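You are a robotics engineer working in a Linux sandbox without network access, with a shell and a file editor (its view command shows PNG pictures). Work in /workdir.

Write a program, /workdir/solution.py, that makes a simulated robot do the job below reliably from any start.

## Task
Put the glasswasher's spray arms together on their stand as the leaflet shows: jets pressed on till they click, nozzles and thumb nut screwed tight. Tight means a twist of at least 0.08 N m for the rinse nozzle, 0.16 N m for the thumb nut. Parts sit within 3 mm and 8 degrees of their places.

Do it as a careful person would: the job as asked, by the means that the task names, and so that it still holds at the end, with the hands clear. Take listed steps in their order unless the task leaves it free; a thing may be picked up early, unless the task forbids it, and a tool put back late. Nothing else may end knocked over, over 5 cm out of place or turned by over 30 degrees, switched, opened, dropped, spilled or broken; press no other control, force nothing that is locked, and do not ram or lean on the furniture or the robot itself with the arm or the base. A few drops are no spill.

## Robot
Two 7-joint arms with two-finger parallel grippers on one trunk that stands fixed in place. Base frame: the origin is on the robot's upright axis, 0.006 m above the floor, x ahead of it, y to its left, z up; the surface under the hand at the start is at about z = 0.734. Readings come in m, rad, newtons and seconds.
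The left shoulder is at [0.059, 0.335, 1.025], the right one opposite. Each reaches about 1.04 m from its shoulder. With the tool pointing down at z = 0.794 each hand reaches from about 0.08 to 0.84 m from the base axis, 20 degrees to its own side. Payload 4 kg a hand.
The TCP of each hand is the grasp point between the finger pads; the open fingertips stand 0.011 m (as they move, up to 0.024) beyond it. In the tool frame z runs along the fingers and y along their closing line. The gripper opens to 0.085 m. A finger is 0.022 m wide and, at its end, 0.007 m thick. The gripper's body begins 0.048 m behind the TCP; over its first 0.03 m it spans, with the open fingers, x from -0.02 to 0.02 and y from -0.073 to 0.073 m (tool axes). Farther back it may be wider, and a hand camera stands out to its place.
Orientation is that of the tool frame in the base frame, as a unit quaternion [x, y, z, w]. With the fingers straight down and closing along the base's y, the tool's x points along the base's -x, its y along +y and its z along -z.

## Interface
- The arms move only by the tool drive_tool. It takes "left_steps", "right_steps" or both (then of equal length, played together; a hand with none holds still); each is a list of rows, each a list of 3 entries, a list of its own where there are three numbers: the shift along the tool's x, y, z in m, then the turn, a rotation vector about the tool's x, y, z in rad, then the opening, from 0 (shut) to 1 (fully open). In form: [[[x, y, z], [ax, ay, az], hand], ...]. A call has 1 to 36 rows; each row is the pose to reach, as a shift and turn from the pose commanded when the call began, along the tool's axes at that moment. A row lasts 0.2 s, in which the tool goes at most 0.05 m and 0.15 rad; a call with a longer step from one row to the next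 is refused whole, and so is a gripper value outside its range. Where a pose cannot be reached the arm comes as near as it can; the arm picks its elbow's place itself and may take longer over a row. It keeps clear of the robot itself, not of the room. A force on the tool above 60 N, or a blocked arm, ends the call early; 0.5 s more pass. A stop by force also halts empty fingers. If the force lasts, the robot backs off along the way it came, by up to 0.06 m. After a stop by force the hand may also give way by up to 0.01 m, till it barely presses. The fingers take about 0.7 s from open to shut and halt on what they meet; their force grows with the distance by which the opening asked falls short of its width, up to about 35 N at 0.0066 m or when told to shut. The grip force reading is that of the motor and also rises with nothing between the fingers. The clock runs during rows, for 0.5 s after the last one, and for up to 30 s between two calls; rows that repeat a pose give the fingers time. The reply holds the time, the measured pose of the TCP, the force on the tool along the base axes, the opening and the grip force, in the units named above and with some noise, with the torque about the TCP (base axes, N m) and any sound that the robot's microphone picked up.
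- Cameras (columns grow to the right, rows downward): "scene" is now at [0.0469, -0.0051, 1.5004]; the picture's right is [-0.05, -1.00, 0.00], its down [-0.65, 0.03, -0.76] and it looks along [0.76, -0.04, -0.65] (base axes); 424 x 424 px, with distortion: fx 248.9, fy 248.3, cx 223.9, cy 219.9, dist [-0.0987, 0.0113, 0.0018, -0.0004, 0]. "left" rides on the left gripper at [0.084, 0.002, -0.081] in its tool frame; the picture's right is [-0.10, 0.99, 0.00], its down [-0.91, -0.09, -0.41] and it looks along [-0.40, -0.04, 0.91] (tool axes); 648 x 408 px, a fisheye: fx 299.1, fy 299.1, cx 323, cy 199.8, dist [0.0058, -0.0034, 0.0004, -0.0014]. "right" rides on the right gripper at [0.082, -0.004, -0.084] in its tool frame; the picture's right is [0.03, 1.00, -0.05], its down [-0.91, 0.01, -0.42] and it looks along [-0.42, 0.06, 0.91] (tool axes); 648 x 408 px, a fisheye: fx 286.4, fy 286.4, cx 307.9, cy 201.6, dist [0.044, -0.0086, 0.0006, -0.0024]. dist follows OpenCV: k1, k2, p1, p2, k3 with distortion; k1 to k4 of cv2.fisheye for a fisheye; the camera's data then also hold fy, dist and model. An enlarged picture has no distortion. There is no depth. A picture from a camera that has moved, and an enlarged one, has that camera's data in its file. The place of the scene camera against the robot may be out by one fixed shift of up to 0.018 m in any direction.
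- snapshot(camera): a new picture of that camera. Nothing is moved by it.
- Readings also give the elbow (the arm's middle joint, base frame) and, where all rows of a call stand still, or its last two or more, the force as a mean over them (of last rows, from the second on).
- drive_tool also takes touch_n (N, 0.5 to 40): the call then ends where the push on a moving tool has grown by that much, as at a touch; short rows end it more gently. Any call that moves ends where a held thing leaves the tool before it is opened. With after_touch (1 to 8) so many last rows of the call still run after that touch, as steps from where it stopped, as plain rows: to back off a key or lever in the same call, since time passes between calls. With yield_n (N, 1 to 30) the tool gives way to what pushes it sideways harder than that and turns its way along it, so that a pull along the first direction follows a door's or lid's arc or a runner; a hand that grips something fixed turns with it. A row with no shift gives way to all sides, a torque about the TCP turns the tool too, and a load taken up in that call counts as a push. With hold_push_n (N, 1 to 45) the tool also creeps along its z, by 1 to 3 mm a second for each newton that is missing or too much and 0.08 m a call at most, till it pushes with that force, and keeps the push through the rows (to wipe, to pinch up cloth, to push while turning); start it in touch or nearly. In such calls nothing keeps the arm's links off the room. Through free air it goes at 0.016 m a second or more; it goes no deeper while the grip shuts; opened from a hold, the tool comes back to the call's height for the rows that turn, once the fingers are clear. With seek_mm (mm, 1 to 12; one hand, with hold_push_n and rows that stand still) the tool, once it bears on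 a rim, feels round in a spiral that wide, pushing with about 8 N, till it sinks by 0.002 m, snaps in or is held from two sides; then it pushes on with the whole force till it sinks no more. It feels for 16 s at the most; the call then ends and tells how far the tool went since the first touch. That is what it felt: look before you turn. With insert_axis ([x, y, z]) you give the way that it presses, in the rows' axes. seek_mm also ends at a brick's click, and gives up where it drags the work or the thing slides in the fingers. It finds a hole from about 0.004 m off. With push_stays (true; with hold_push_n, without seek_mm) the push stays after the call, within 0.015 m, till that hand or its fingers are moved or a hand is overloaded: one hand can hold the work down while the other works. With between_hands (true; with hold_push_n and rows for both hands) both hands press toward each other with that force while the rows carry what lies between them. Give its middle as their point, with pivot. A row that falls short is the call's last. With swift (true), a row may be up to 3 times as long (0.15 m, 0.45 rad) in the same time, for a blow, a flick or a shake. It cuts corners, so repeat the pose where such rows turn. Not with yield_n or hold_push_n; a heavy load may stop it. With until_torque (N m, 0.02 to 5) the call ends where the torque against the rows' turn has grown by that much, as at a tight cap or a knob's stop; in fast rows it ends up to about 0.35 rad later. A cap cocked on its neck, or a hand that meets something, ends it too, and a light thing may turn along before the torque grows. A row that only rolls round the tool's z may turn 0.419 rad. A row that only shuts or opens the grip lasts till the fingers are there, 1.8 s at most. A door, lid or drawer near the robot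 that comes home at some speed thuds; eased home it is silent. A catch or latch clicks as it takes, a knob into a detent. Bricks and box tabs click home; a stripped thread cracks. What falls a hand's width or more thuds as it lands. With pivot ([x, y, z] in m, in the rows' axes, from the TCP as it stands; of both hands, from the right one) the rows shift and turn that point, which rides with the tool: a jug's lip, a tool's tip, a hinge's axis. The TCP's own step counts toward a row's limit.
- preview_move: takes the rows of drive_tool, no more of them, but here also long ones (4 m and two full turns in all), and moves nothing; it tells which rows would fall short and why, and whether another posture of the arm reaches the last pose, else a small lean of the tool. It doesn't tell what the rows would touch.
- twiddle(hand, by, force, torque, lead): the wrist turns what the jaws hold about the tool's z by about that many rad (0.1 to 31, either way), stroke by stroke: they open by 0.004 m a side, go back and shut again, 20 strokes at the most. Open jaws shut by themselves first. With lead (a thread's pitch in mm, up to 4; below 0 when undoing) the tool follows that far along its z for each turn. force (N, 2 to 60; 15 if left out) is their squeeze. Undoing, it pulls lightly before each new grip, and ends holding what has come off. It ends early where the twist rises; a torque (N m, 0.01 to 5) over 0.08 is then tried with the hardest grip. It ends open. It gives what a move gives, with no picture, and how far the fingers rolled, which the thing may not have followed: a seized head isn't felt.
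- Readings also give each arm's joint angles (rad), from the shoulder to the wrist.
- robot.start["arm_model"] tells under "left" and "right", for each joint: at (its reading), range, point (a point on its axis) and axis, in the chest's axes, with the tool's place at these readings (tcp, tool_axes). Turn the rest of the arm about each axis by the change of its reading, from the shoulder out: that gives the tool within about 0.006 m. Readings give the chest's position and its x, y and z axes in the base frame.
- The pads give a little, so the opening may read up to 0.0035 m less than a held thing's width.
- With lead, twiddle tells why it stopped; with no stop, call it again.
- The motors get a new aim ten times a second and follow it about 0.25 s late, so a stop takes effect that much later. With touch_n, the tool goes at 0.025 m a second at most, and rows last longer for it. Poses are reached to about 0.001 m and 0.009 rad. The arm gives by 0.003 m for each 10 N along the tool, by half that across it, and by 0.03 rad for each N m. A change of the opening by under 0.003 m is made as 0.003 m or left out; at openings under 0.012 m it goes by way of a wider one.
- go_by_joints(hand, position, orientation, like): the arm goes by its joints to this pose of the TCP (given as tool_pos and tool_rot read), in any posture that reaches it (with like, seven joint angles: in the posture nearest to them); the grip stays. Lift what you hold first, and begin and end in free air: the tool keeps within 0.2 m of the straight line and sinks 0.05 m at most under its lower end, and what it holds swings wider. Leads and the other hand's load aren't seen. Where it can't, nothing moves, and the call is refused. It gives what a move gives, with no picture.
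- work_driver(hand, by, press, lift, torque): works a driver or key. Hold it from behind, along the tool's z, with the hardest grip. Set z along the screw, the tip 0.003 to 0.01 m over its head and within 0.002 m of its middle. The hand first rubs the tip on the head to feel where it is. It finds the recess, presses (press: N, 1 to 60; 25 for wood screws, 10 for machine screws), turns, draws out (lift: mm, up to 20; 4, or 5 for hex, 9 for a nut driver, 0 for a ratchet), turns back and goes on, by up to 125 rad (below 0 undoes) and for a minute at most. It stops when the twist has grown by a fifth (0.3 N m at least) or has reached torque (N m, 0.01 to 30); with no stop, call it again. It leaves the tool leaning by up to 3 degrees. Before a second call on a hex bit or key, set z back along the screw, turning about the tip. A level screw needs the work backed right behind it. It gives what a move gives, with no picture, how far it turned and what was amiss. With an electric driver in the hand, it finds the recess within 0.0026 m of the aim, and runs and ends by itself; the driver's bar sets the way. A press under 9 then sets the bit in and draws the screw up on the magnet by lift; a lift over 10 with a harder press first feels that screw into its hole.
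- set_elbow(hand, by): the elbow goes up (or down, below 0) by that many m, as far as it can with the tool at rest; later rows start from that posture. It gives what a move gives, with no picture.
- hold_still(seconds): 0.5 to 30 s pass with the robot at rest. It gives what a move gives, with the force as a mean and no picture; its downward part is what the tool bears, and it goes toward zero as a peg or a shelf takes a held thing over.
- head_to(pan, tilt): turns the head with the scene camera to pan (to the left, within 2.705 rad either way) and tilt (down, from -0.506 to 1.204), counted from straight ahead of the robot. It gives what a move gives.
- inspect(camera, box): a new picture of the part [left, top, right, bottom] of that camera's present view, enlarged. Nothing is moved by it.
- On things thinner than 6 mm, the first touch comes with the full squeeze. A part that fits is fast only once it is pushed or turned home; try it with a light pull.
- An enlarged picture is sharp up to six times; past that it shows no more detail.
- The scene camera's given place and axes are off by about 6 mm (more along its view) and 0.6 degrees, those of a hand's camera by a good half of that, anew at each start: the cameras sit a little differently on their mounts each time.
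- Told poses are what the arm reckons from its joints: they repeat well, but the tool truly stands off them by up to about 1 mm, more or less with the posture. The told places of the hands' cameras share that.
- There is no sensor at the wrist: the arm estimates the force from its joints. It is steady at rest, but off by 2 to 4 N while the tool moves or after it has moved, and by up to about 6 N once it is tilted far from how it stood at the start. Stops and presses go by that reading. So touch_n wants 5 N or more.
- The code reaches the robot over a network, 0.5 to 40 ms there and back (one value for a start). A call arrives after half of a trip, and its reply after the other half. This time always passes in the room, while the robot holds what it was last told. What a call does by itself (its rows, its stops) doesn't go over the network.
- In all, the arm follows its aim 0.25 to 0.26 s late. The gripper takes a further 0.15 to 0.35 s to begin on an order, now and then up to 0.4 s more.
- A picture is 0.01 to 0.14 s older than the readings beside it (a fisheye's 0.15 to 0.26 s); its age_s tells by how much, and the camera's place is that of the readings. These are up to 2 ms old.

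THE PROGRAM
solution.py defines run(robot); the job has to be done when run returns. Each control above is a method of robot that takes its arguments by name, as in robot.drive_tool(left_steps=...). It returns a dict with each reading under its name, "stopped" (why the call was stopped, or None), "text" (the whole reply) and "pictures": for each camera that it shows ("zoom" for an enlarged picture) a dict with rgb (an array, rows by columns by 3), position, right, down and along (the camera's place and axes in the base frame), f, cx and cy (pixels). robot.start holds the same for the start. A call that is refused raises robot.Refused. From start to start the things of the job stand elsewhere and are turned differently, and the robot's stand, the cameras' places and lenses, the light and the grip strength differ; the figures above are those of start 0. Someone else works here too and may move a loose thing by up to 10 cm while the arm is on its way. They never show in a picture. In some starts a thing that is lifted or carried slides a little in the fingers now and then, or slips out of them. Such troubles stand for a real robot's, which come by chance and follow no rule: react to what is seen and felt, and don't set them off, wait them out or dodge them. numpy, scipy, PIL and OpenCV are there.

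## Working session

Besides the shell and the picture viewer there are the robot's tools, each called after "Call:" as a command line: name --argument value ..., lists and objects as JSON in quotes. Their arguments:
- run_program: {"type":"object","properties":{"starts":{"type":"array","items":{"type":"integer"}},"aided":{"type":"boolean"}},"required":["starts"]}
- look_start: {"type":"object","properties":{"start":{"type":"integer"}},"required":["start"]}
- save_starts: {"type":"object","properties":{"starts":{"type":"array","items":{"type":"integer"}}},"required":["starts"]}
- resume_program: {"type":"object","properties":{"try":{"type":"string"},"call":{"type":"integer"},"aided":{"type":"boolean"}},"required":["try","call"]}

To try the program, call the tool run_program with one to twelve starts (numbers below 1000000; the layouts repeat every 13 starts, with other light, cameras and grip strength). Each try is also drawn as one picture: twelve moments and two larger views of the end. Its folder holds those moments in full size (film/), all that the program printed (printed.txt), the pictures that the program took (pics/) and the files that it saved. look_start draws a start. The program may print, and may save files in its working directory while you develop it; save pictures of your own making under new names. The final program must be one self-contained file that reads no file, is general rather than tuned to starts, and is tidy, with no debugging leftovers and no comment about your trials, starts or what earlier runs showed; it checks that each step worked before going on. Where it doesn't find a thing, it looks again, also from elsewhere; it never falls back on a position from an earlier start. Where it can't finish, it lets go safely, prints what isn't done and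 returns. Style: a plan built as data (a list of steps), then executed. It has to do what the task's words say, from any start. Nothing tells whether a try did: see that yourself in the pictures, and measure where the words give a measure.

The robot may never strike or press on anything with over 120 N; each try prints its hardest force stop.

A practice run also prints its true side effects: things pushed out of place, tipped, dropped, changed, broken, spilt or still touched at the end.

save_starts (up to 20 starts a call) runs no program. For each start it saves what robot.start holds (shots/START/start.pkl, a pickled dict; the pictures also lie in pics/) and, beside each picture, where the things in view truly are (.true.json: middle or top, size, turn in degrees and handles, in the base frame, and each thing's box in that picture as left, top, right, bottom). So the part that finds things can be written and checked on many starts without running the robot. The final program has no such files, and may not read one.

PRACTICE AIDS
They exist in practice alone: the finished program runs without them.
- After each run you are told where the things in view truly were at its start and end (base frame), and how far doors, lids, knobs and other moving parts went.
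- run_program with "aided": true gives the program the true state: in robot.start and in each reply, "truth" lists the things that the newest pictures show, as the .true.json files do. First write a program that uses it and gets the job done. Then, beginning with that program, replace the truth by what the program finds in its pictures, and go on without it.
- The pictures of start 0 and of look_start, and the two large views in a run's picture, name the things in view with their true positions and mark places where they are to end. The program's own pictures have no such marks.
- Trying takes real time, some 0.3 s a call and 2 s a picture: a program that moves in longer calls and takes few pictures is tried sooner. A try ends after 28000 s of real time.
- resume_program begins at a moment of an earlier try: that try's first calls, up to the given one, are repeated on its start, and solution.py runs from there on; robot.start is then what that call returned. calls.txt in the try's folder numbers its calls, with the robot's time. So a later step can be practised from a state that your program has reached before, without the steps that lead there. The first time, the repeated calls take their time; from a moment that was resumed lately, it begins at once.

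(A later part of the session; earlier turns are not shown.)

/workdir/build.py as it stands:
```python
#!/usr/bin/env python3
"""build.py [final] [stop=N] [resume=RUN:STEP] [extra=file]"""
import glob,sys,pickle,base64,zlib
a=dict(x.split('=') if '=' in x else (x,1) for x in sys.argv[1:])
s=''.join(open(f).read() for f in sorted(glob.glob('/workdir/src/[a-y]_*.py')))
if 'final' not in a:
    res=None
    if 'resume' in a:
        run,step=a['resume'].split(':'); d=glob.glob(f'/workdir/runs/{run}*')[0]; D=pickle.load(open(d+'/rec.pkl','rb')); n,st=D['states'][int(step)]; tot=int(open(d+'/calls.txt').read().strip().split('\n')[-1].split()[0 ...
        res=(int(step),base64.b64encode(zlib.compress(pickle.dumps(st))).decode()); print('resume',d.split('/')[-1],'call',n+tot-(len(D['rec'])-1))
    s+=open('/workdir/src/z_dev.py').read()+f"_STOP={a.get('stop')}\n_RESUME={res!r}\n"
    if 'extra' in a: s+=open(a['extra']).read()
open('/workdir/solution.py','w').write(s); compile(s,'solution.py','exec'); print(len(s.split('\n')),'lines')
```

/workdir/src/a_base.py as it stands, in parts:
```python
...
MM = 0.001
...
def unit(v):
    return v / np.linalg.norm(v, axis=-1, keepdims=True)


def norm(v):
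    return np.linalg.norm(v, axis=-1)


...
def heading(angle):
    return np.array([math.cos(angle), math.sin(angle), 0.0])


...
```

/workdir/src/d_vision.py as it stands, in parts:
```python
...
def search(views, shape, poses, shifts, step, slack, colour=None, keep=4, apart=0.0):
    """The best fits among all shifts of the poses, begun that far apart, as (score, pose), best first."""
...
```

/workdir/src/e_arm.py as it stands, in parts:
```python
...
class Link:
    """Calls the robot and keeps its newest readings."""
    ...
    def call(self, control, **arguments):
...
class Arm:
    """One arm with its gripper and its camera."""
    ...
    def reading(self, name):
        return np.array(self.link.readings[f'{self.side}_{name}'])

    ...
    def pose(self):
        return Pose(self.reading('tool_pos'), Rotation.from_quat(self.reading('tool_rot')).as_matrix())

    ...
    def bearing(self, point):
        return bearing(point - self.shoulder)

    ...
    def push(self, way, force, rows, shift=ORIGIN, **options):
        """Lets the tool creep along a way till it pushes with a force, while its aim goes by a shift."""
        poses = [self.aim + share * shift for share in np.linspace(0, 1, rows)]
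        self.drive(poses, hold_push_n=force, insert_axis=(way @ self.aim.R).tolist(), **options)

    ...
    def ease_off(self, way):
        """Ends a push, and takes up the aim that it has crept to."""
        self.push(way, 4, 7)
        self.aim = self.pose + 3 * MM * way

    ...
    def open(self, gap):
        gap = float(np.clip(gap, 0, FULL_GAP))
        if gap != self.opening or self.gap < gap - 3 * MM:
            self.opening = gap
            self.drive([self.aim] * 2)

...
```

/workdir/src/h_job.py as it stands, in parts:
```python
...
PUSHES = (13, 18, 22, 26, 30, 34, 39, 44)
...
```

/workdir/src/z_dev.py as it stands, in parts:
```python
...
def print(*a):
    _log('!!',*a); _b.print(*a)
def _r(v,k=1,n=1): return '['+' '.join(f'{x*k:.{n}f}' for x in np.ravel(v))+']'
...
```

View /workdir/runs/044_start53/film.png

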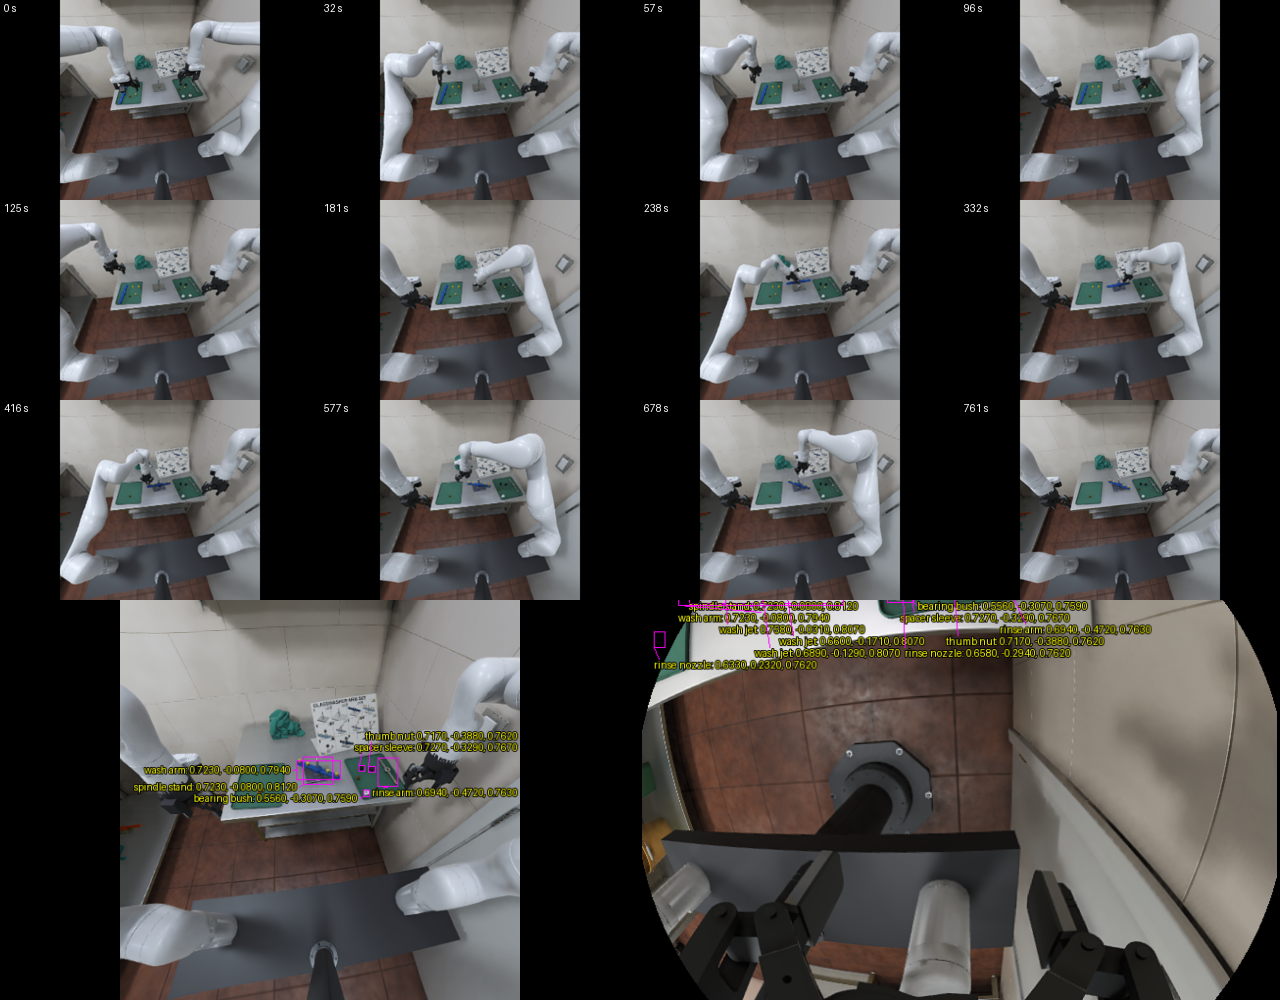

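```bash
cd /workdir && cat tmp/mont.py; ls runs/044_start53/pics/*.png | sed 's/.*\///' | sort -n | tail -42 | tr '\n' ' '; echo; sed -n 225,292p runs/044_start53/calls.txt | awk '{printf "%s:%s:%s ",$1,$2,substr($4,1,2)}'; echo; grep -n "def push" -A32 src/e_arm.py; grep -n "def ease_off" -A16 src/e_arm.py; grep -n "clicks" src/e_arm.py; grep -n "def push_pose" -A8 src/c_kit.py;  ls runs/044_start61/pics/*.png | sed 's/.*\///' | sort -n | tail -24 | tr '\n' ' '
```

```text
import sys,numpy as np
from PIL import Image,ImageDraw
def mont(files,cols,size,out):
    ims=[]
    for f in files:
        im=Image.open(f).convert('RGB') if isinstance(f,str) else Image.fromarray(f)
        k=size/max(im.size); im=im.resize((int(im.size[0]*k),int(im.size[1]*k)),Image.LANCZOS)
        if isinstance(f,str): ImageDraw.Draw(im).text((2,2),f.replace('runs/','').replace('/pics','')[:-4],fill=(255,0,255))
        ims.append(im)
    H=max(i.size[1] for i in ims)
    rows=(len(ims)+cols-1)//cols
    M=Image.new('RGB',(cols*size,rows*H))
    for i,im in enumerate(ims): M.paste(im,((i%cols)*size,(i//cols)*H))
    M.save(out)
if __name__=='__main__':
    mont(sys.argv[4:],int(sys.argv[2]),int(sys.argv[3]),sys.argv[1])
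203_zoom.png 208_zoom.png 215_zoom.png 217_zoom.png 234_zoom.png 241_zoom.png 248_zoom.png 250_zoom.png 267_zoom.png 270_zoom.png 276_zoom.png 279_zoom.png 300_zoom.png 302_zoom.png 304_zoom.png 307_zoom.png 309_zoom.png 326_zoom.png 332_zoom.png 335_zoom.png 337_zoom.png 354_zoom.png 357_zoom.png 360_zoom.png 362_zoom.png 379_zoom.png 383_zoom.png 388_zoom.png 390_zoom.png 407_zoom.png 412_zoom.png 415_zoom.png 418_zoom.png 434_zoom.png 437_zoom.png 441_zoom.png 443_zoom.png 460_zoom.png 463_zoom.png 466_zoom.png 468_zoom.png 485_zoom.png 
225:390.6:dr 226:391.9:dr 227:393.3:dr 228:395.2:dr 229:397.4:dr 230:397.4:in 231:401.7:dr 232:403.6:dr 233:403.6:in 234:404.8:dr 235:407.1:dr 236:408.7:dr 237:410.0:dr 238:413.4:dr 239:413.4:in 240:415.9:dr 241:415.9:in 242:417.9:dr 243:418.9:dr 244:419.8:dr 245:423.6:dr 246:424.3:dr 247:425.0:dr 248:425.7:dr 249:427.0:dr 250:428.3:dr 251:429.6:dr 252:430.9:dr 253:432.2:dr 254:433.6:dr 255:435.5:dr 256:436.2:dr 257:437.5:dr 258:439.0:dr 259:440.9:dr 260:442.7:dr 261:442.7:in 262:445.1:dr 263:445.1:in 264:448.4:dr 265:448.4:in 266:451.5:dr 267:454.5:dr 268:454.5:in 269:457.1:dr 270:457.1:in 271:459.1:dr 272:460.4:dr 273:466.4:dr 274:467.7:dr 275:469.0:dr 276:470.3:dr 277:471.6:dr 278:472.9:dr 279:474.3:dr 280:475.6:dr 281:477.4:dr 282:479.3:dr 283:481.4:dr 284:483.3:dr 285:484.9:dr 286:484.9:in 287:486.8:dr 288:491.6:go 289:494.5:go 290:495.8:dr 291:495.9:in 292:498.2:dr 
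245:    def push(self, way, force, rows, shift=ORIGIN, **options):
246-        """Lets the tool creep along a way till it pushes with a force, while its aim goes by a shift."""
247-        poses = [self.aim + share * shift for share in np.linspace(0, 1, rows)]
248-        self.drive(poses, hold_push_n=force, insert_axis=(way @ self.aim.R).tolist(), **options)
249-
250-    def hold_down(self, force):
251-        """Bears down and stays so; gives way to any sideways force, which would slide the work."""
252-        unloaded = self.load[0]
253-        for share in (0.35, 0.7, 1, 1):
254-            self.push(-Z, share * force, 7, 0.8 * MM * (self.load[0] - unloaded) * [1, 1, 0], push_stays=True)
255-
256-    def ease_off(self, way):
257-        """Ends a push, and takes up the aim that it has crept to."""
258-        self.push(way, 4, 7)
259-        self.aim = self.pose + 3 * MM * way
260-
261-    def draw_out(self, stretch):
262-        """Pulls steadily up on what the fingers grip, with the aim that far over the tool, till it gives."""
263-        gap = self.gap
264-        for _ in range(80):
265-            self.drive(self.line(self.aim, self.aim + (stretch + self.lag) * Z, 2 * MM))
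266-            self.drive([self.aim] * 12)
267-            if self.gap < gap / 2:
268-                raise Trouble('the fingers have slipped off')
269-            if self.lag > -3 * MM:
270-                return
271-        self.relax()
272-        raise Trouble('a steady pull does not free the part')
273-
274-    def held_from(self, way):
275-        """Tries a small step and takes it back; tells whether something holds the hand from going that way."""
276-        aim, start = self.aim, self.pose
277-        self.drive([aim + step * MM * way for step in (2, 4, 6, 6)])
256:    def ease_off(self, way):
257-        """Ends a push, and takes up the aim that it has crept to."""
258-        self.push(way, 4, 7)
259-        self.aim = self.pose + 3 * MM * way
260-
261-    def draw_out(self, stretch):
262-        """Pulls steadily up on what the fingers grip, with the aim that far over the tool, till it gives."""
263-        gap = self.gap
264-        for _ in range(80):
265-            self.drive(self.line(self.aim, self.aim + (stretch + self.lag) * Z, 2 * MM))
266-            self.drive([self.aim] * 12)
267-            if self.gap < gap / 2:
268-                raise Trouble('the fingers have slipped off')
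269-            if self.lag > -3 * MM:
270-                return
271-        self.relax()
272-        raise Trouble('a steady pull does not free the part')
11:        self.robot, self.readings, self.clicks = robot, robot.start, 0
20:        self.clicks += any(sound in str(reply.get('heard')) for sound in ('snap', 'click'))
91:def push_pose(lean, lowest):
92-    """The shut tool with the lowest part of its fingertips over the origin."""
93-    return grip_pose(0, lean, lowest) + (6 * MM if lean else 0) * math.cos(2 * lean) * X
94-
95-
96-class Thing:
97-    """A part or the stand. It lies loose, or rides on a parent: another thing or an arm."""
98-
99-    def __init__(self, kind, pose):
455_zoom.png 458_right.png 459_zoom.png 460_zoom.png 463_zoom.png 470_zoom.png 481_zoom.png 484_right.png 485_zoom.png 486_zoom.png 490_zoom.png 496_zoom.png 506_zoom.png 509_right.png 510_zoom.png 511_zoom.png 515_zoom.png 521_zoom.png 531_zoom.png 535_right.png 536_zoom.png 537_zoom.png 540_zoom.png 546_zoom.png 
```

```bash
cd /workdir && python3 tmp/mont.py tmp/a.png 4 400 $(for n in 248 250 267 270 276 279 300 302 304 307 309 326; do echo runs/044_start53/pics/${n}_zoom.png; done); ls runs/044_start61/pics/*.png | sed 's/.*\///' | sort -n | tail -56 | head -34 | tr '\n' ' '; python3 tmp/mont.py tmp/b.png 3 500 $(for n in 506_zoom 509_right 510_zoom 511_zoom 515_zoom 521_zoom; do echo runs/044_start61/pics/${n}.png; done)
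```

```text
249_zoom.png 266_zoom.png 272_zoom.png 278_zoom.png 280_zoom.png 300_zoom.png 306_zoom.png 312_zoom.png 314_zoom.png 325_zoom.png 331_zoom.png 337_zoom.png 339_zoom.png 349_zoom.png 354_zoom.png 361_zoom.png 363_zoom.png 379_zoom.png 385_zoom.png 391_zoom.png 403_zoom.png 406_right.png 407_zoom.png 408_zoom.png 411_zoom.png 417_zoom.png 429_zoom.png 432_right.png 433_zoom.png 434_zoom.png 437_zoom.png 444_zoom.png 455_zoom.png 458_right.png 
```

View /workdir/tmp/a.png

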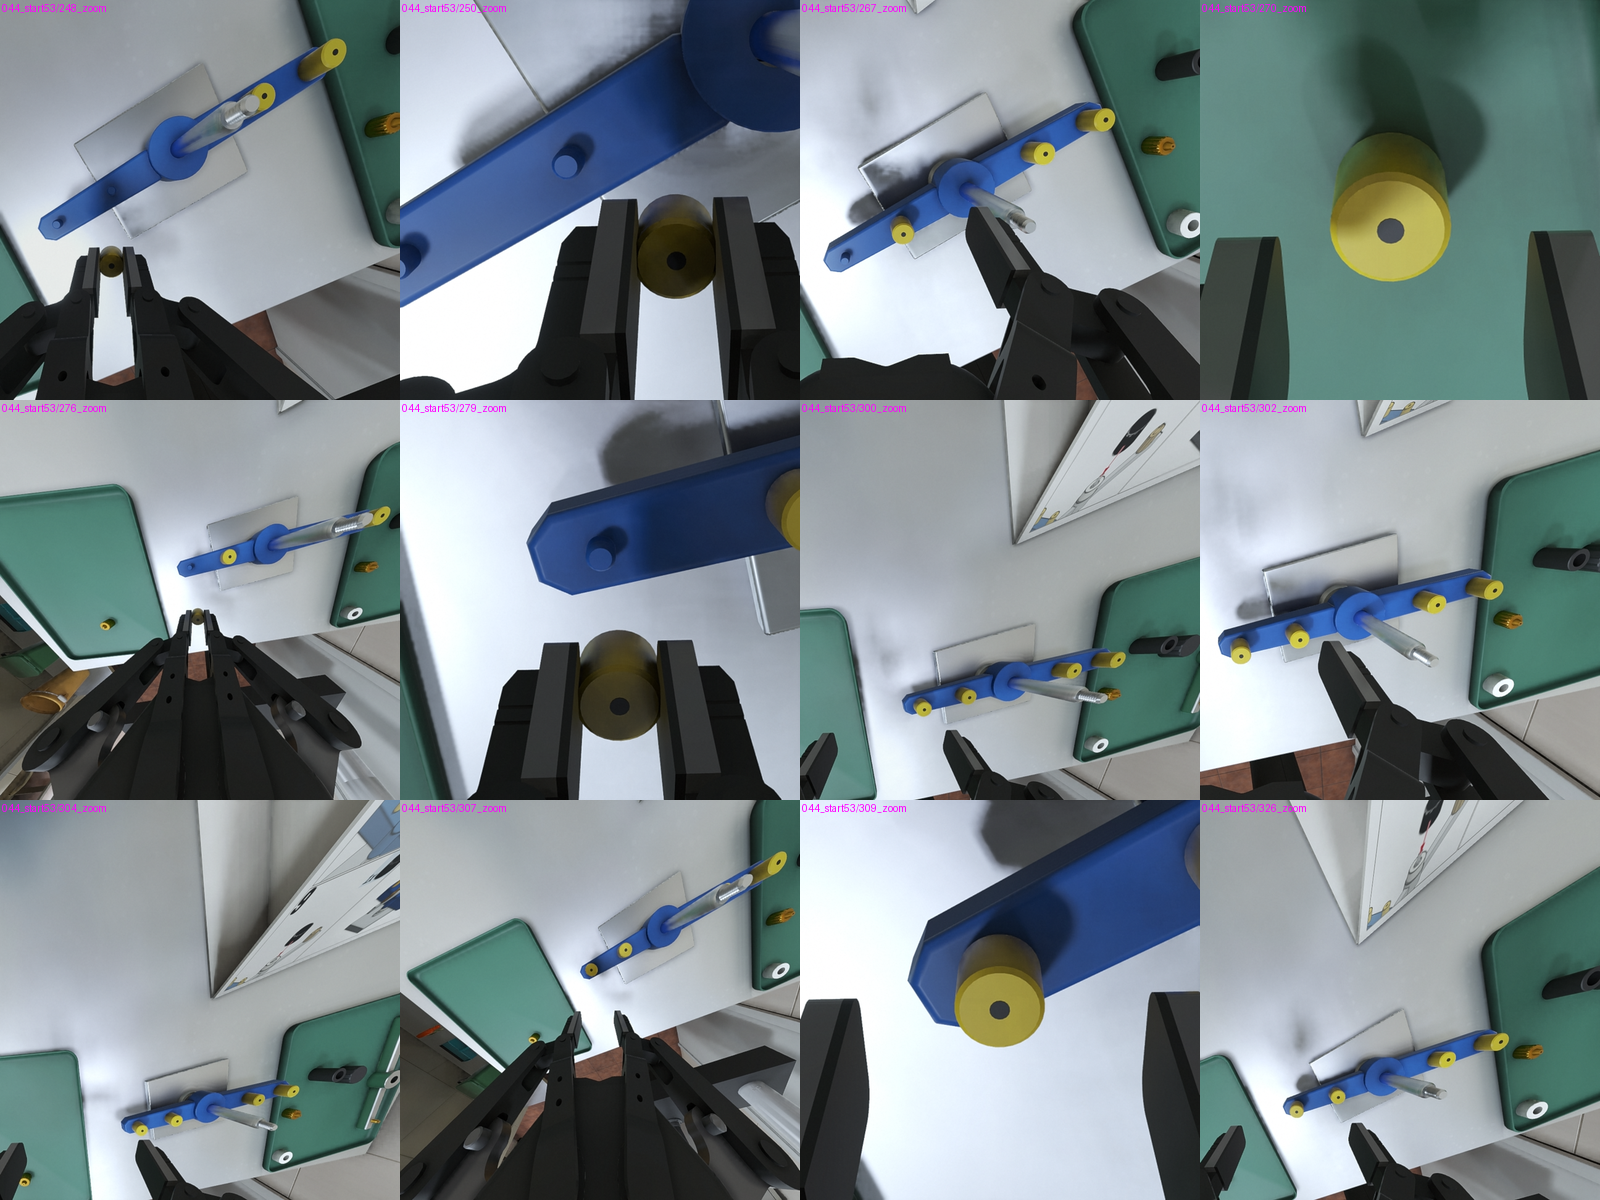

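View /workdir/tmp/b.png

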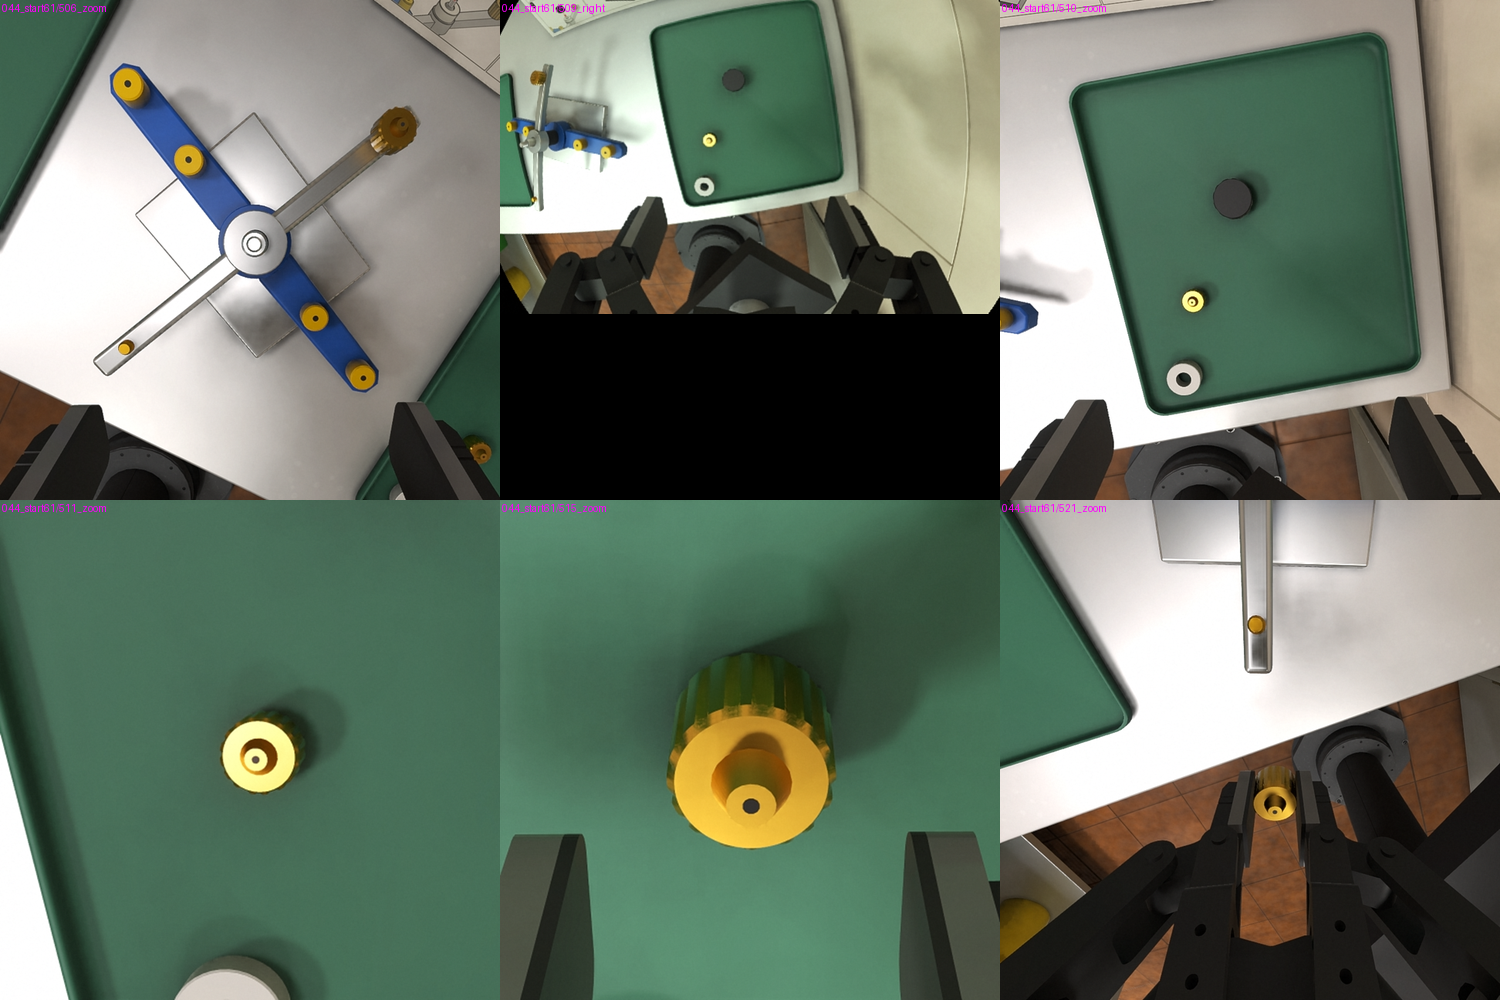

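```bash
cd /workdir && grep -n "    def look" -A22 src/e_arm.py; grep -n "def share_shown" -A10 src/d_vision.py; sed -n 1,62p src/e_arm.py; grep -n "def bear_on" -A22 src/e_arm.py; grep -n "    def drive" -A30 src/e_arm.py; grep -n "def grip_pose" -A8 src/c_kit.py
```

```text
342:    def look(self, points=None):
343-        """An enlarged picture of the points, or the camera's whole view."""
344-        if points is None:
345-            picture = self.link.call('snapshot', camera=self.side)['pictures'][self.side]
346-        else:
347-            pixels = np.clip(self.lens.pixels((self.pose @ self.camera).inverse @ points), 0, self.lens.size)
348-            low, high = pixels.min(axis=0), pixels.max(axis=0)
349-            half = int(np.clip((high - low).max() / 2 + 14, 54, self.lens.size.min() / 2))
350-            u, v = np.clip((low + high) / 2, half, self.lens.size - half).astype(int).tolist()
351-            box = [u - half, v - half, u + half, v + half]
352-            picture = self.link.call('inspect', camera=self.side, box=box)['pictures']['zoom']
353-        return View(picture, camera_pose(picture) @ self.mount_error, finger_shape(self.gap).at(self.pose))
354-
355:    def look_at(self, point, radius):
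356-        return self.look(point + radius * spokes(8))
357-
358-
80:    def share_shown(self, shape, pose):
81-        return self.shows(pose @ shape.outline(pose.inverse @ self.pose.p)[0]).mean()
82-
83-    def face(self, shape, pose):
84-        points = pose @ shape.face(pose.inverse @ self.pose.p)
85-        return points[self.shows(points)]
86-
87-    def motion(self, points):
88-        pixels = self.pixels(points)
89-        return pixels, np.stack([self.pixels(points + 1e-5 * axis) - pixels for axis in (X, Y, Z)], axis=2) / 1e-5
90-
# ---------------------------------------------------------------- the arms

WRIST_TO_TCP, REACH, ELBOW_IN, ELBOW_ROOM = 0.309, 0.722, 0.15, 0.055
ROLL_LIMITS, DRAWN_IN = (1.5, 2.9, 2.9), (-0.2, ELBOW_IN, 2.35)


class Link:
    """Calls the robot and keeps its newest readings."""

    def __init__(self, robot):
        self.robot, self.readings, self.clicks = robot, robot.start, 0

    def call(self, control, **arguments):
        try:
            reply = getattr(self.robot, control)(**arguments)
        except self.robot.Refused as refusal:
            raise Trouble(f'{control} was refused: {refusal}') from refusal
        if 't' in reply:
            self.readings = reply
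        self.clicks += any(sound in str(reply.get('heard')) for sound in ('snap', 'click'))
        return reply


class Arm:
    """One arm with its gripper and its camera."""

    def __init__(self, link, side):
        self.link, self.side = link, side
        start = link.robot.start
        model, chest = start['arm_model'][side], Pose(start['chest position'], np.transpose(start['chest axes']))
        self.rest, self.limits = np.array(model['at']), np.array(model['range'])
        self.joint_points, self.joint_axes = chest @ model['point'], unit(np.array(model['axis'])) @ chest.R.T
        self.rest_pose = chest @ Pose(model['tcp'], np.transpose(model['tool_axes']))
        self.shoulder = np.r_[self.joint_points[0, :2], self.joint_points[1, 2]]
        picture = start['pictures'].get(side) or link.call('snapshot', camera=side)['pictures'][side]
        self.lens, self.mount = Lens(picture), self.pose.inverse @ camera_pose(picture)
        self.wrist = wrist_shape(self.mount.p)
        self.mount_error, self.calibrated, self.aim = Pose(), False, self.pose
        self.opening, self.held, self.held_width, self.parked = FULL_GAP, None, 0.0, False
        self.area = None

    def reading(self, name):
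        return np.array(self.link.readings[f'{self.side}_{name}'])

    @property
    def pose(self):
        return Pose(self.reading('tool_pos'), Rotation.from_quat(self.reading('tool_rot')).as_matrix())

    @property
    def gap(self):
        return float(self.reading('finger_gap'))

    @property
    def angles(self):
        return self.reading('joint angles')

    @property
    def lag(self):
        """How far the tool stands over its aim. The arm is springy, so this is a good measure of force."""
        return self.pose.p[2] - self.aim.p[2]

    @property
238:    def bear_on(self, goal):
239-        """Goes down toward a pose till the hand bears lightly on something."""
240-        if self.feel(goal):
241-            for pose in self.line(self.aim, goal, 2 * MM):
242-                if self.drive([pose]) or self.lag > 4.5 * MM:
243-                    break
244-
245-    def push(self, way, force, rows, shift=ORIGIN, **options):
246-        """Lets the tool creep along a way till it pushes with a force, while its aim goes by a shift."""
247-        poses = [self.aim + share * shift for share in np.linspace(0, 1, rows)]
248-        self.drive(poses, hold_push_n=force, insert_axis=(way @ self.aim.R).tolist(), **options)
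249-
250-    def hold_down(self, force):
251-        """Bears down and stays so; gives way to any sideways force, which would slide the work."""
252-        unloaded = self.load[0]
253-        for share in (0.35, 0.7, 1, 1):
254-            self.push(-Z, share * force, 7, 0.8 * MM * (self.load[0] - unloaded) * [1, 1, 0], push_stays=True)
255-
256-    def ease_off(self, way):
257-        """Ends a push, and takes up the aim that it has crept to."""
258-        self.push(way, 4, 7)
259-        self.aim = self.pose + 3 * MM * way
260-
182:    def drive(self, poses, **stops):
183-        """Goes through the poses, in one row each where that will do; returns why it was stopped, or None."""
184-        path = [self.aim]
185-        for pose in poses:
186-            last, step = path[-1], path[-1].inverse @ pose
187-            count = 1 + int(max(norm(step.p) / 0.045, norm(turn_vector(step.R)) / 0.14))
188-            path += [last.toward(pose, (i + 1) / count) for i in range(count)]
189-        for first in range(1, len(path), 36):
190-            batch = path[first:first + 36]
191-            steps = [self.aim.inverse @ pose for pose in batch]
192-            steps = [[step.p.tolist(), turn_vector(step.R).tolist(), self.opening / FULL_GAP] for step in steps]
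193-            stopped = self.link.call('drive_tool', **{f'{self.side}_steps': steps}, **stops)['stopped']
194-            miss = batch[-1].inverse @ self.pose
195-            if not stopped and (norm(miss.p) > 30 * MM or norm(turn_vector(miss.R)) > 0.15):
196-                stopped = 'the hand has fallen short of its aim'
197-            self.aim = self.pose if stopped else batch[-1]
198-            if self.held and self.empty:
199-                raise Trouble(f'the {self.held.kind.name} is no longer between the fingers')
200-            if stopped:
201-                return stopped
202-        return None
203-
204-    def expect_no_stop(self, stopped):
205-        if stopped:
206-            raise Trouble(f'the {self.side} arm was stopped: {stopped}')
207-
208-    def follow(self, poses):
209-        """Goes through free air and comes to rest."""
210-        self.expect_no_stop(self.drive(poses + poses[-1:]))
211-        self.aim = self.aim.toward(self.pose, 0.3 if norm(self.pose.p - self.aim.p) < 2 * MM else 1)
212-
84:def grip_pose(width, lean, lowest=3 * MM):
85-    """The tool round an upright axis through the origin, its lowest corner at the given height."""
86-    axes = tool_axes(0, lean)
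87-    tip = np.array([8 * MM * math.sin(lean), 0, lowest + PAD_HALF * abs(math.sin(lean))])
88-    return Pose(tip - fingertip(width) * axes[:, 2], axes)
89-
90-
91-def push_pose(lean, lowest):
92-    """The shut tool with the lowest part of its fingertips over the origin."""
```

```bash
cd /workdir && cat src/z_dev.py | cut -c1-260 | head -70
```

```text
# ================= development harness =================
import builtins as _b, pickle as _pk, time as _tm, traceback as _tb, sys as _sys, base64 as _b64, zlib as _zl
np.set_printoptions(precision=4,suppress=True,linewidth=200)
_D=dict(n=0,truth={},rec=[],log=None,job=None,t=0,fresh=[])
_NAMES={'stand':'spindle stand','bush':'bearing bush','sleeve':'spacer sleeve','nut':'thumb nut','jet':'wash jet','nozzle':'rinse nozzle','wash arm':'wash arm','rinse arm':'rinse arm'}
def _log(*a):
    if _D['log']: _b.print(*a,file=_D['log'],flush=True)
def print(*a):
    _log('!!',*a); _b.print(*a)
def _r(v,k=1,n=1): return '['+' '.join(f'{x*k:.{n}f}' for x in np.ravel(v))+']'
class _Rec:
    def __init__(s,robot): s._r=robot; s.start=robot.start; s.Refused=robot.Refused; s._keep('start',{},robot.start)
    def _keep(s,name,kw,r):
        e={k:v for k,v in r.items() if k not in('pictures','text')}
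        e['pictures']={c:{k:(v if k!='rgb' else None) for k,v in p.items()} for c,p in (r.get('pictures') or {}).items()}
        _D['rec'].append((name,kw,e))
        if r.get('truth'): _D['fresh']=r['truth']
    def __getattr__(s,name):
        def f(**kw):
            _D['n']+=1
            try: r=getattr(s._r,name)(**kw)
            except s.Refused as e:
                _log(f' #{_D["n"]} {name} REFUSED {e}'); _D['rec'].append((name,kw,str(e))); raise
            s._keep(name,kw,r)
            if 't' in r:
                _D['t']=r['t']; h=kw.get('hand') or ('left' if 'left_steps' in kw else 'right')
                opt={k:v for k,v in kw.items() if k not in('left_steps','right_steps','hand','position','orientation','like','insert_axis')}
                ex={k:r[k] for k in('heard','fingers rolled','strokes') if r.get(k) is not None}
                q=r[h+'_joint angles']
                _log(f' #{_D["n"]} {name[:5]} {h[0]} n={len(kw.get(h+"_steps",[]))} t={r["t"]:.0f} p={_r(r[h+"_tool_pos"],1000)} F={_r(r[h+"_contact_force"],1,0)} gap={r[h+"_finger_gap"]*1000:.1f} q3={q[2]:.2f} q4={q[3]:.2f} q7={q[6]:.1f} ey={r[h+"_elbow"][1]:
            else: _log(f' #{_D["n"]} {name}',kw.get('box',''))
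            return r
        return f
def _vs(thing):
    c=[t for t in _D['fresh'] if t['name']==_NAMES[thing.kind.name]]
    if not c: return ''
    h={'wash arm':27/24,'rinse arm':22/20}.get(thing.kind.name,1)*thing.kind.height
    m=thing.pose@(h/2*Z); t=min(c,key=lambda t:norm(np.array(t['centre'])-m))
    y='' if thing.kind.round else f' yaw {np.degrees(wrap(thing.pose.yaw-np.radians(t["yaw"]),np.pi)):.1f}'
    return f'{thing.kind.name} err{_r(m-t["centre"],1000)}{y} tilt {np.degrees(np.arccos(min(1,thing.pose.R[2,2]))):.1f}/{t["tilt"]}'
def _gs(g):
    if not g.arm: return 'none'
    a,b=g.start@g.hold.pose,g.goal@g.hold.pose; L=lambda p:math.asin(p.R[2,0])
    return f'{g.cost:.1f} {g.arm.side} lean {L(a):.2f}->{L(b):.2f} at {_r(g.hold.pose.p,1000,0)} twist {g.arm.twist(a):.2f}->{g.arm.twist(b):.2f} stretch {g.arm.stretch(a):.3f}->{g.arm.stretch(b):.3f} tilt {g.part.tilt:.1f}->{math.acos(min(1,g.goal.R[2,2])):.1
def _after(cls,name,fn):
    old=getattr(cls,name)
    def new(self,*a,**k):
        r=old(self,*a,**k); _log('   ',name,fn(self,r,*a)); return r
    setattr(cls,name,new)
_search=search
def search(*a,**k):
    r=_search(*a,**k); who=_sys._getframe(1).f_code.co_name
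    if who not in('candidates','<listcomp>','<genexpr>'): _log('      search',who,_r([s for s,_ in r],1,2))
    return r
_after(Bench,'candidates',lambda s,r,v,core,shape,col,*a:f'{col} r={norm(core.edges[:,0,:2]).max()*1000:.0f} '+' '.join(f'{x:.2f}' for x,_ in r))
_rs=Bench.resting
def _rs2(s,v,k,p,t):
    r=_rs(s,v,k,p,t); _D.setdefault('rs',[]).append(f'{k.name[:3]}{t:.1f}:{r[0]:.2f}'.replace('0.','.')); return r
Bench.resting=_rs2
_after(Bench,'identify',lambda s,r,*a:f'{r[0]:.2f} {_vs(r[1]) or r[1].kind.name} {_r(r[1].middle,1000,0)} | '+' '.join(_D.pop('rs')))
_after(Bench,'make_out_arm',lambda s,r,*a:f'{r[0]:.2f} {_vs(r[1]) or r[1].kind.name} tilt {r[1].tilt:.2f}')
_after(Bench,'check_loose',lambda s,r,p,*a:_vs(p))
_held=Bench.check_held
def _ch(s,p,v,*a):
    l=p.local; r=_held(s,p,v,*a); d=l.inverse@p.local
    _log('    check_held',f'{match([v],p.kind.shape,p.pose):.2f} d{_r(d@(p.kind.height/2*Z)-p.kind.height/2*Z,1000)} r{_r(np.degrees(turn_vector(d.R)))}',_vs(p)); return r
Bench.check_held=_ch
_after(Bench,'track',lambda s,r,*a:f'{_r(s.stand.pose.p,1000)} {np.degrees(s.stand.pose.yaw):.1f} '+'; '.join((f'rel {np.degrees(wrap(t.local.yaw,np.pi)):.1f} ' if t.parent else '')+_vs(t) for t in s.fitted.values() if not t.kind.round))
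```

```bash
cd /workdir; cat > tmp/j53a.py <<'EOF'

def _setup(robot):
    link=Link(robot); arm=Arm(link,'left'); link.call('snapshot',camera='scene'); link.call('hold_still',seconds=0.5)
    def T(name,near=None):
        c=[t for t in link.readings.get('truth',[]) if t['name']==name]
        return min(c,key=lambda t:norm(np.array(t['centre'])-arm.pose.p)) if c else dict(centre=[0,0,0],tilt=-1,yaw=-1)
    S=np.array([0.724,-0.079,0.812]); inward=heading(bearing(S-T('wash jet')['centre'])) if T('wash jet')['tilt']>=0 else heading(-1.484)
    A=np.array([inward,np.cross(Z,inward),Z]); p0=arm.pose.p
    def show(tag):
        s,w,j=T('spindle stand'),T('wash arm'),T('wash jet')
        _b.print(tag,'dp',_r(A@(arm.pose.p-p0),1000),'F',_r(A@arm.reading('contact_force'),1,0),f"gap {arm.gap*1000:.1f} stand {_r(A@(s['centre']-S),1000)} t{s['tilt']} arm t{w['tilt']} y{w['yaw']} jet {_r(A@(j['centre']-p0),1000)} t{j['tilt']}",link.readings.get('heard') or '',link.readings.get('stopped') or '')
    return link,arm,inward,A,show,T
EOF
cat tmp/j53a.py - > tmp/j53.py <<'EOF'
def run(robot):
    link,arm,inward,A,show,T=_setup(robot); arm.opening=0; arm.aim=arm.pose+-4.5*MM*Z
    _b.print('tool z',_r(A@arm.pose.R[:,2],1,2),'y',_r(A@arm.pose.R[:,1],1,2),arm.angles); show('start')
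    way=unit(0.45*inward-Z)
    for f in PUSHES[:-2]:
        arm.push(way,f,4); show(f)
    arm.ease_off(way); show('eased')
EOF
./build.py extra=tmp/j53.py
```

```text
2439 lines
```

Call:
resume_program --try "044_start53" --call 248 --aided true

```text
start 53: the program ran to its end; ended at 437 s after 10 calls; force stops 0; side effects: spray jet is still touched; picture: runs/045_start53/film.png
truly, at the start (base frame, m): spindle stand middle [0.724, -0.079, 0.812], turned -85.0 degrees; bearing bush middle [0.556, -0.307, 0.759], turned 52.0 degrees; wash arm middle [0.679, 0.3, 0.765], turned 169.0 degrees; spacer sleeve middle [0.727, -0.329, 0.767], turned -76.0 degrees; rinse arm middle [0.694, -0.472, 0.763], turned -172.0 degrees; bearing bush middle [0.554, -0.382, 0.759], turned -163.0 degrees; wash jet middle [0.763, 0.207, 0.761], turned -121.0 degrees; wash jet middle [0.671, -0.36, 0.761], turned -62.0 degrees; wash jet middle [0.648, 0.17, 0.761], turned 170.0 degrees; wash jet middle [0.758, 0.141, 0.761], turned 121.0 degrees; rinse nozzle middle [0.658, -0.294, 0.762], turned -162.0 degrees; rinse nozzle middle [0.633, 0.232, 0.762], turned -63.0 degrees; thumb nut middle [0.717, -0.388, 0.762], turned -127.0 degrees; parts tray middle [0.68, -0.388, 0.756], turned -84.0 degrees; parts tray middle [0.694, 0.234, 0.756], turned -94.0 degrees
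truly, at the end (base frame, m): spindle stand middle [0.724, -0.079, 0.812], turned -85.0 degrees; bearing bush middle [0.556, -0.307, 0.759], turned 52.0 degrees; wash arm middle [0.724, -0.079, 0.795], turned 94.0 degrees; spacer sleeve middle [0.727, -0.329, 0.767], turned -76.0 degrees; rinse arm middle [0.694, -0.472, 0.763], turned -172.0 degrees; bearing bush middle [0.724, -0.079, 0.775], turned -175.0 degrees; wash jet middle [0.719, -0.018, 0.804], turned -131.0 degrees; wash jet middle [0.731, -0.189, 0.815], turned -89.0 degrees; wash jet middle [0.727, -0.138, 0.812], turned 159.0 degrees; wash jet middle [0.716, 0.032, 0.803], turned 127.0 degrees; rinse nozzle middle [0.658, -0.294, 0.762], turned -162.0 degrees; rinse nozzle middle [0.633, 0.232, 0.762], turned -63.0 degrees; thumb nut middle [0.717, -0.388, 0.762], turned -127.0 degrees; parts tray middle [0.694, 0.234, 0.756], turned -94.0 degrees; parts tray middle [0.68, -0.388, 0.756], turned -84.0 degrees; glasswasher arm set leaflet middle [1.011, -0.298, 0.882], turned -78.0 degrees
tool z [0.10 0.15 -0.98] y [0.97 -0.23 0.06] [ 0.463  1.047  0.122  0.873 -0.14   1.044 -0.194]
start dp [0.0 0.0 0.0] F [-1 1 7] gap 16.4 stand [0.0 0.0 0.0] t0 arm t4 y93.0 jet [2.6 3.0 -21.2] t4  
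13 dp [0.4 1.5 -0.9] F [-3 0 11] gap 16.4 stand [0.0 0.0 0.0] t0 arm t4 y93.0 jet [2.8 5.0 -22.2] t4  
18 dp [0.5 3.3 -1.2] F [-6 -0 16] gap 16.4 stand [0.0 0.0 0.0] t0 arm t4 y92.0 jet [2.9 7.0 -22.2] t4  
22 dp [0.8 5.1 -2.0] F [-9 -0 20] gap 16.4 stand [0.0 0.0 0.0] t0 arm t5 y91.0 jet [3.1 9.0 -23.2] t4  
26 dp [0.7 6.3 -2.5] F [-10 1 23] gap 16.4 stand [0.0 0.0 0.0] t0 arm t5 y90.0 jet [3.1 10.0 -23.2] t4  
30 dp [0.9 7.1 -4.9] F [-12 -1 25] gap 16.4 stand [0.0 0.0 0.0] t0 arm t5 y90.0 jet [3.2 11.0 -23.2] t4  
34 dp [1.3 8.1 -6.6] F [-15 -2 30] gap 16.4 stand [0.0 0.0 0.0] t0 arm t5 y89.0 jet [3.3 12.0 -23.2] t4  
eased dp [0.7 -0.2 -3.7] F [-1 1 4] gap 16.4 stand [0.0 0.0 0.0] t0 arm t4 y94.0 jet [2.6 3.0 -20.2] t4
```

```bash
cd /workdir && cat tmp/j53a.py - > tmp/j53.py <<'EOF'
def run(robot):
    link,arm,inward,A,show,T=_setup(robot); arm.opening=0
    _b.print('tool z',_r(A@arm.pose.R[:,2],1,2),'y',_r(A@arm.pose.R[:,1],1,2),arm.angles); show('start')
    way=unit(0.45*inward-Z)
    for f in PUSHES:
        arm.push(way,f,4); show(f)
    link.call('inspect',camera='left',box=[223,150,423,350])
    arm.push(way,45,8); show(45)
    arm.ease_off(way); show('eased')
EOF
./build.py extra=tmp/j53.py
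```

```text
2441 lines
```

Call:
resume_program --try "044_start53" --call 273 --aided true

```text
start 53: the program ran to its end; ended at 483 s after 14 calls; force stops 0; side effects: spray jet is still touched; picture: runs/046_start53/film.png
truly, at the start (base frame, m): spindle stand middle [0.724, -0.079, 0.812], turned -85.0 degrees; bearing bush middle [0.556, -0.307, 0.759], turned 52.0 degrees; wash arm middle [0.679, 0.3, 0.765], turned 169.0 degrees; spacer sleeve middle [0.727, -0.329, 0.767], turned -76.0 degrees; rinse arm middle [0.694, -0.472, 0.763], turned -172.0 degrees; bearing bush middle [0.554, -0.382, 0.759], turned -163.0 degrees; wash jet middle [0.763, 0.207, 0.761], turned -121.0 degrees; wash jet middle [0.671, -0.36, 0.761], turned -62.0 degrees; wash jet middle [0.648, 0.17, 0.761], turned 170.0 degrees; wash jet middle [0.758, 0.141, 0.761], turned 121.0 degrees; rinse nozzle middle [0.658, -0.294, 0.762], turned -162.0 degrees; rinse nozzle middle [0.633, 0.232, 0.762], turned -63.0 degrees; thumb nut middle [0.717, -0.388, 0.762], turned -127.0 degrees; parts tray middle [0.68, -0.388, 0.756], turned -84.0 degrees; parts tray middle [0.694, 0.234, 0.756], turned -94.0 degrees
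truly, at the end (base frame, m): spindle stand middle [0.724, -0.079, 0.812], turned -85.0 degrees; bearing bush middle [0.556, -0.307, 0.759], turned 52.0 degrees; wash arm middle [0.724, -0.079, 0.794], turned 77.0 degrees; spacer sleeve middle [0.727, -0.329, 0.767], turned -76.0 degrees; rinse arm middle [0.694, -0.472, 0.763], turned -172.0 degrees; bearing bush middle [0.724, -0.079, 0.775], turned 176.0 degrees; wash jet middle [0.737, -0.02, 0.805], turned -148.0 degrees; wash jet middle [0.699, -0.187, 0.813], turned -106.0 degrees; wash jet middle [0.71, -0.137, 0.811], turned 143.0 degrees; wash jet middle [0.748, 0.029, 0.804], turned 128.0 degrees; rinse nozzle middle [0.658, -0.294, 0.762], turned -162.0 degrees; rinse nozzle middle [0.633, 0.232, 0.762], turned -63.0 degrees; thumb nut middle [0.717, -0.388, 0.762], turned -127.0 degrees; parts tray middle [0.694, 0.234, 0.756], turned -94.0 degrees; glasswasher arm set leaflet middle [1.011, -0.298, 0.882], turned -78.0 degrees; parts tray middle [0.68, -0.388, 0.756], turned -84.0 degrees
tool z [0.07 0.13 -0.99] y [0.88 -0.47 -0.00] [ 0.445  1.1    0.065  0.705 -0.061  1.192  0.024]
start dp [0.0 0.0 0.0] F [-0 -0 2] gap 0.0 stand [0.0 0.0 0.0] t0 arm t3 y93.0 jet [-2.6 -3.7 -33.7] t3  
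13 dp [0.6 1.7 -1.7] F [-4 -2 9] gap 0.0 stand [0.0 0.0 0.0] t0 arm t4 y92.0 jet [-2.5 -0.7 -34.7] t4  
18 dp [1.1 3.4 -2.5] F [-8 -1 16] gap 0.0 stand [0.0 0.0 0.0] t0 arm t4 y91.0 jet [-2.3 1.2 -35.7] t6  
22 dp [1.5 4.6 -3.2] F [-9 -1 19] gap 0.0 stand [0.0 0.0 0.0] t0 arm t4 y90.0 jet [-2.3 2.2 -36.7] t6  
26 dp [1.7 6.0 -3.3] F [-11 -1 23] gap 0.0 stand [0.0 0.0 0.0] t0 arm t5 y89.0 jet [-2.1 4.2 -36.7] t5  
30 dp [1.8 6.9 -3.3] F [-13 -2 27] gap 0.0 stand [0.0 0.0 0.0] t0 arm t5 y89.0 jet [-2.1 5.2 -36.7] t5  
34 dp [1.6 8.2 -3.6] F [-14 -2 30] gap 0.0 stand [0.0 0.0 0.0] t0 arm t5 y88.0 jet [-2.0 6.2 -36.7] t5  
39 dp [2.1 9.8 -3.6] F [-16 -1 34] gap 0.0 stand [0.0 0.0 0.0] t0 arm t5 y87.0 jet [-1.9 8.2 -36.7] t5  
44 dp [2.4 14.0 0.3] F [-0 0 5] gap 0.0 stand [0.0 0.0 0.0] t0 arm t3 y85.0 jet [-1.7 11.2 -33.7] t1  stopped in row 4 (left hand): the arm was blocked; the commanded pose is now the measured one
45 dp [6.2 28.3 1.0] F [0 1 6] gap 0.0 stand [0.0 0.0 0.0] t0 arm t3 y77.0 jet [2.3 27.0 -32.7] t3  stopped in row 8 (left hand): the arm was blocked; the commanded pose is now the measured one
eased dp [5.7 27.8 1.2] F [1 0 4] gap 0.0 stand [0.0 0.0 0.0] t0 arm t3 y77.0 jet [2.3 27.0 -32.7] t6
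```

```bash
cd /workdir; python3 - <<'EOF'
import glob,re,collections
R=collections.defaultdict(list)
for f in sorted(glob.glob('/workdir/runs/0[34][381]_*/log.txt')):
    if f.split('/')[3][:3] not in('033','038','041','043'): continue
    jet=None; row={}
    for l in open(f):
        m=re.search(r'click on jet (\d)',l)
        if m: jet=int(m[1])
        if 'snap' in l and 'heard' in l:
            h=re.search(r"hold_push_n'?[:=] ?(\d+)",l); row[jet]=int(h[1]) if h else 0
    for k,v in row.items(): R[k].append(v)
    print(f.split('/')[3][:3]+'/'+f.split('/')[3][9:],*[row.get(i,'-') for i in(1,2,3,4)],end=' | ')
print()
for k in sorted(R): print(k,sorted(collections.Counter(R[k]).items()))
EOF
grep -n "^PEGS" src/c_kit.py
cat tmp/j53a.py - > tmp/j53.py <<'EOF'
def run(robot):
    link,arm,inward,A,show,T=_setup(robot); arm.opening=0
    for k,fs in ((0.06,(13,18,21,24,27)),(0.2,(13,22,26,30,33,36)),(0.3,(13,22,30,34,38,41,44))):
        way=unit(k*inward-Z); z=arm.pose.p[2]
        for f in fs:
            arm.push(way,f,4); show((k,f))
            if link.clicks or z-arm.pose.p[2]>7*MM: break
        arm.ease_off(way); show('eased')
        if link.clicks: break
EOF
./build.py extra=tmp/j53.py
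```

```text
033/14 18 22 18 26 | 033/16 26 30 26 22 | 033/18 18 30 30 18 | 033/23 13 26 18 22 | 033/25 18 18 22 - | 033/26 22 26 18 18 | 038/15 18 18 30 22 | 038/17 - - - - | 038/19 26 26 22 26 | 038/20 22 26 18 22 | 038/21 22 22 22 22 | 038/22 - - - - | 038/24 26 26 26 22 | 038/25 18 13 30 18 | 041/27 22 13 30 30 | 041/28 13 18 18 26 | 041/29 26 26 22 26 | 041/30 22 22 22 26 | 041/31 18 22 18 22 | 041/32 18 22 22 26 | 041/34 26 22 30 13 | 041/35 18 18 22 22 | 041/36 22 22 18 26 | 041/37 13 22 22 18 | 041/38 22 18 30 22 | 041/39 22 18 18 30 | 043/27 - - - - | 043/29 - - - - | 043/30 22 22 18 26 | 043/31 18 22 22 13 | 043/32 22 22 30 18 | 043/36 18 22 18 26 | 043/37 - - - - | 043/38 22 18 26 26 | 043/39 - - - - | 043/41 - - - - | 043/47 18 18 18 18 | 043/48 - - - - | 
1 [(13, 3), (18, 11), (22, 11), (26, 5)]
2 [(13, 2), (18, 8), (22, 12), (26, 6), (30, 2)]
3 [(18, 11), (22, 9), (26, 3), (30, 7)]
4 [(13, 2), (18, 6), (22, 9), (26, 10), (30, 2)]
4:PEGS, PEG_FOOT, PEG_TIP = (120, 65, -65, -120), 18, 27
2441 lines
```

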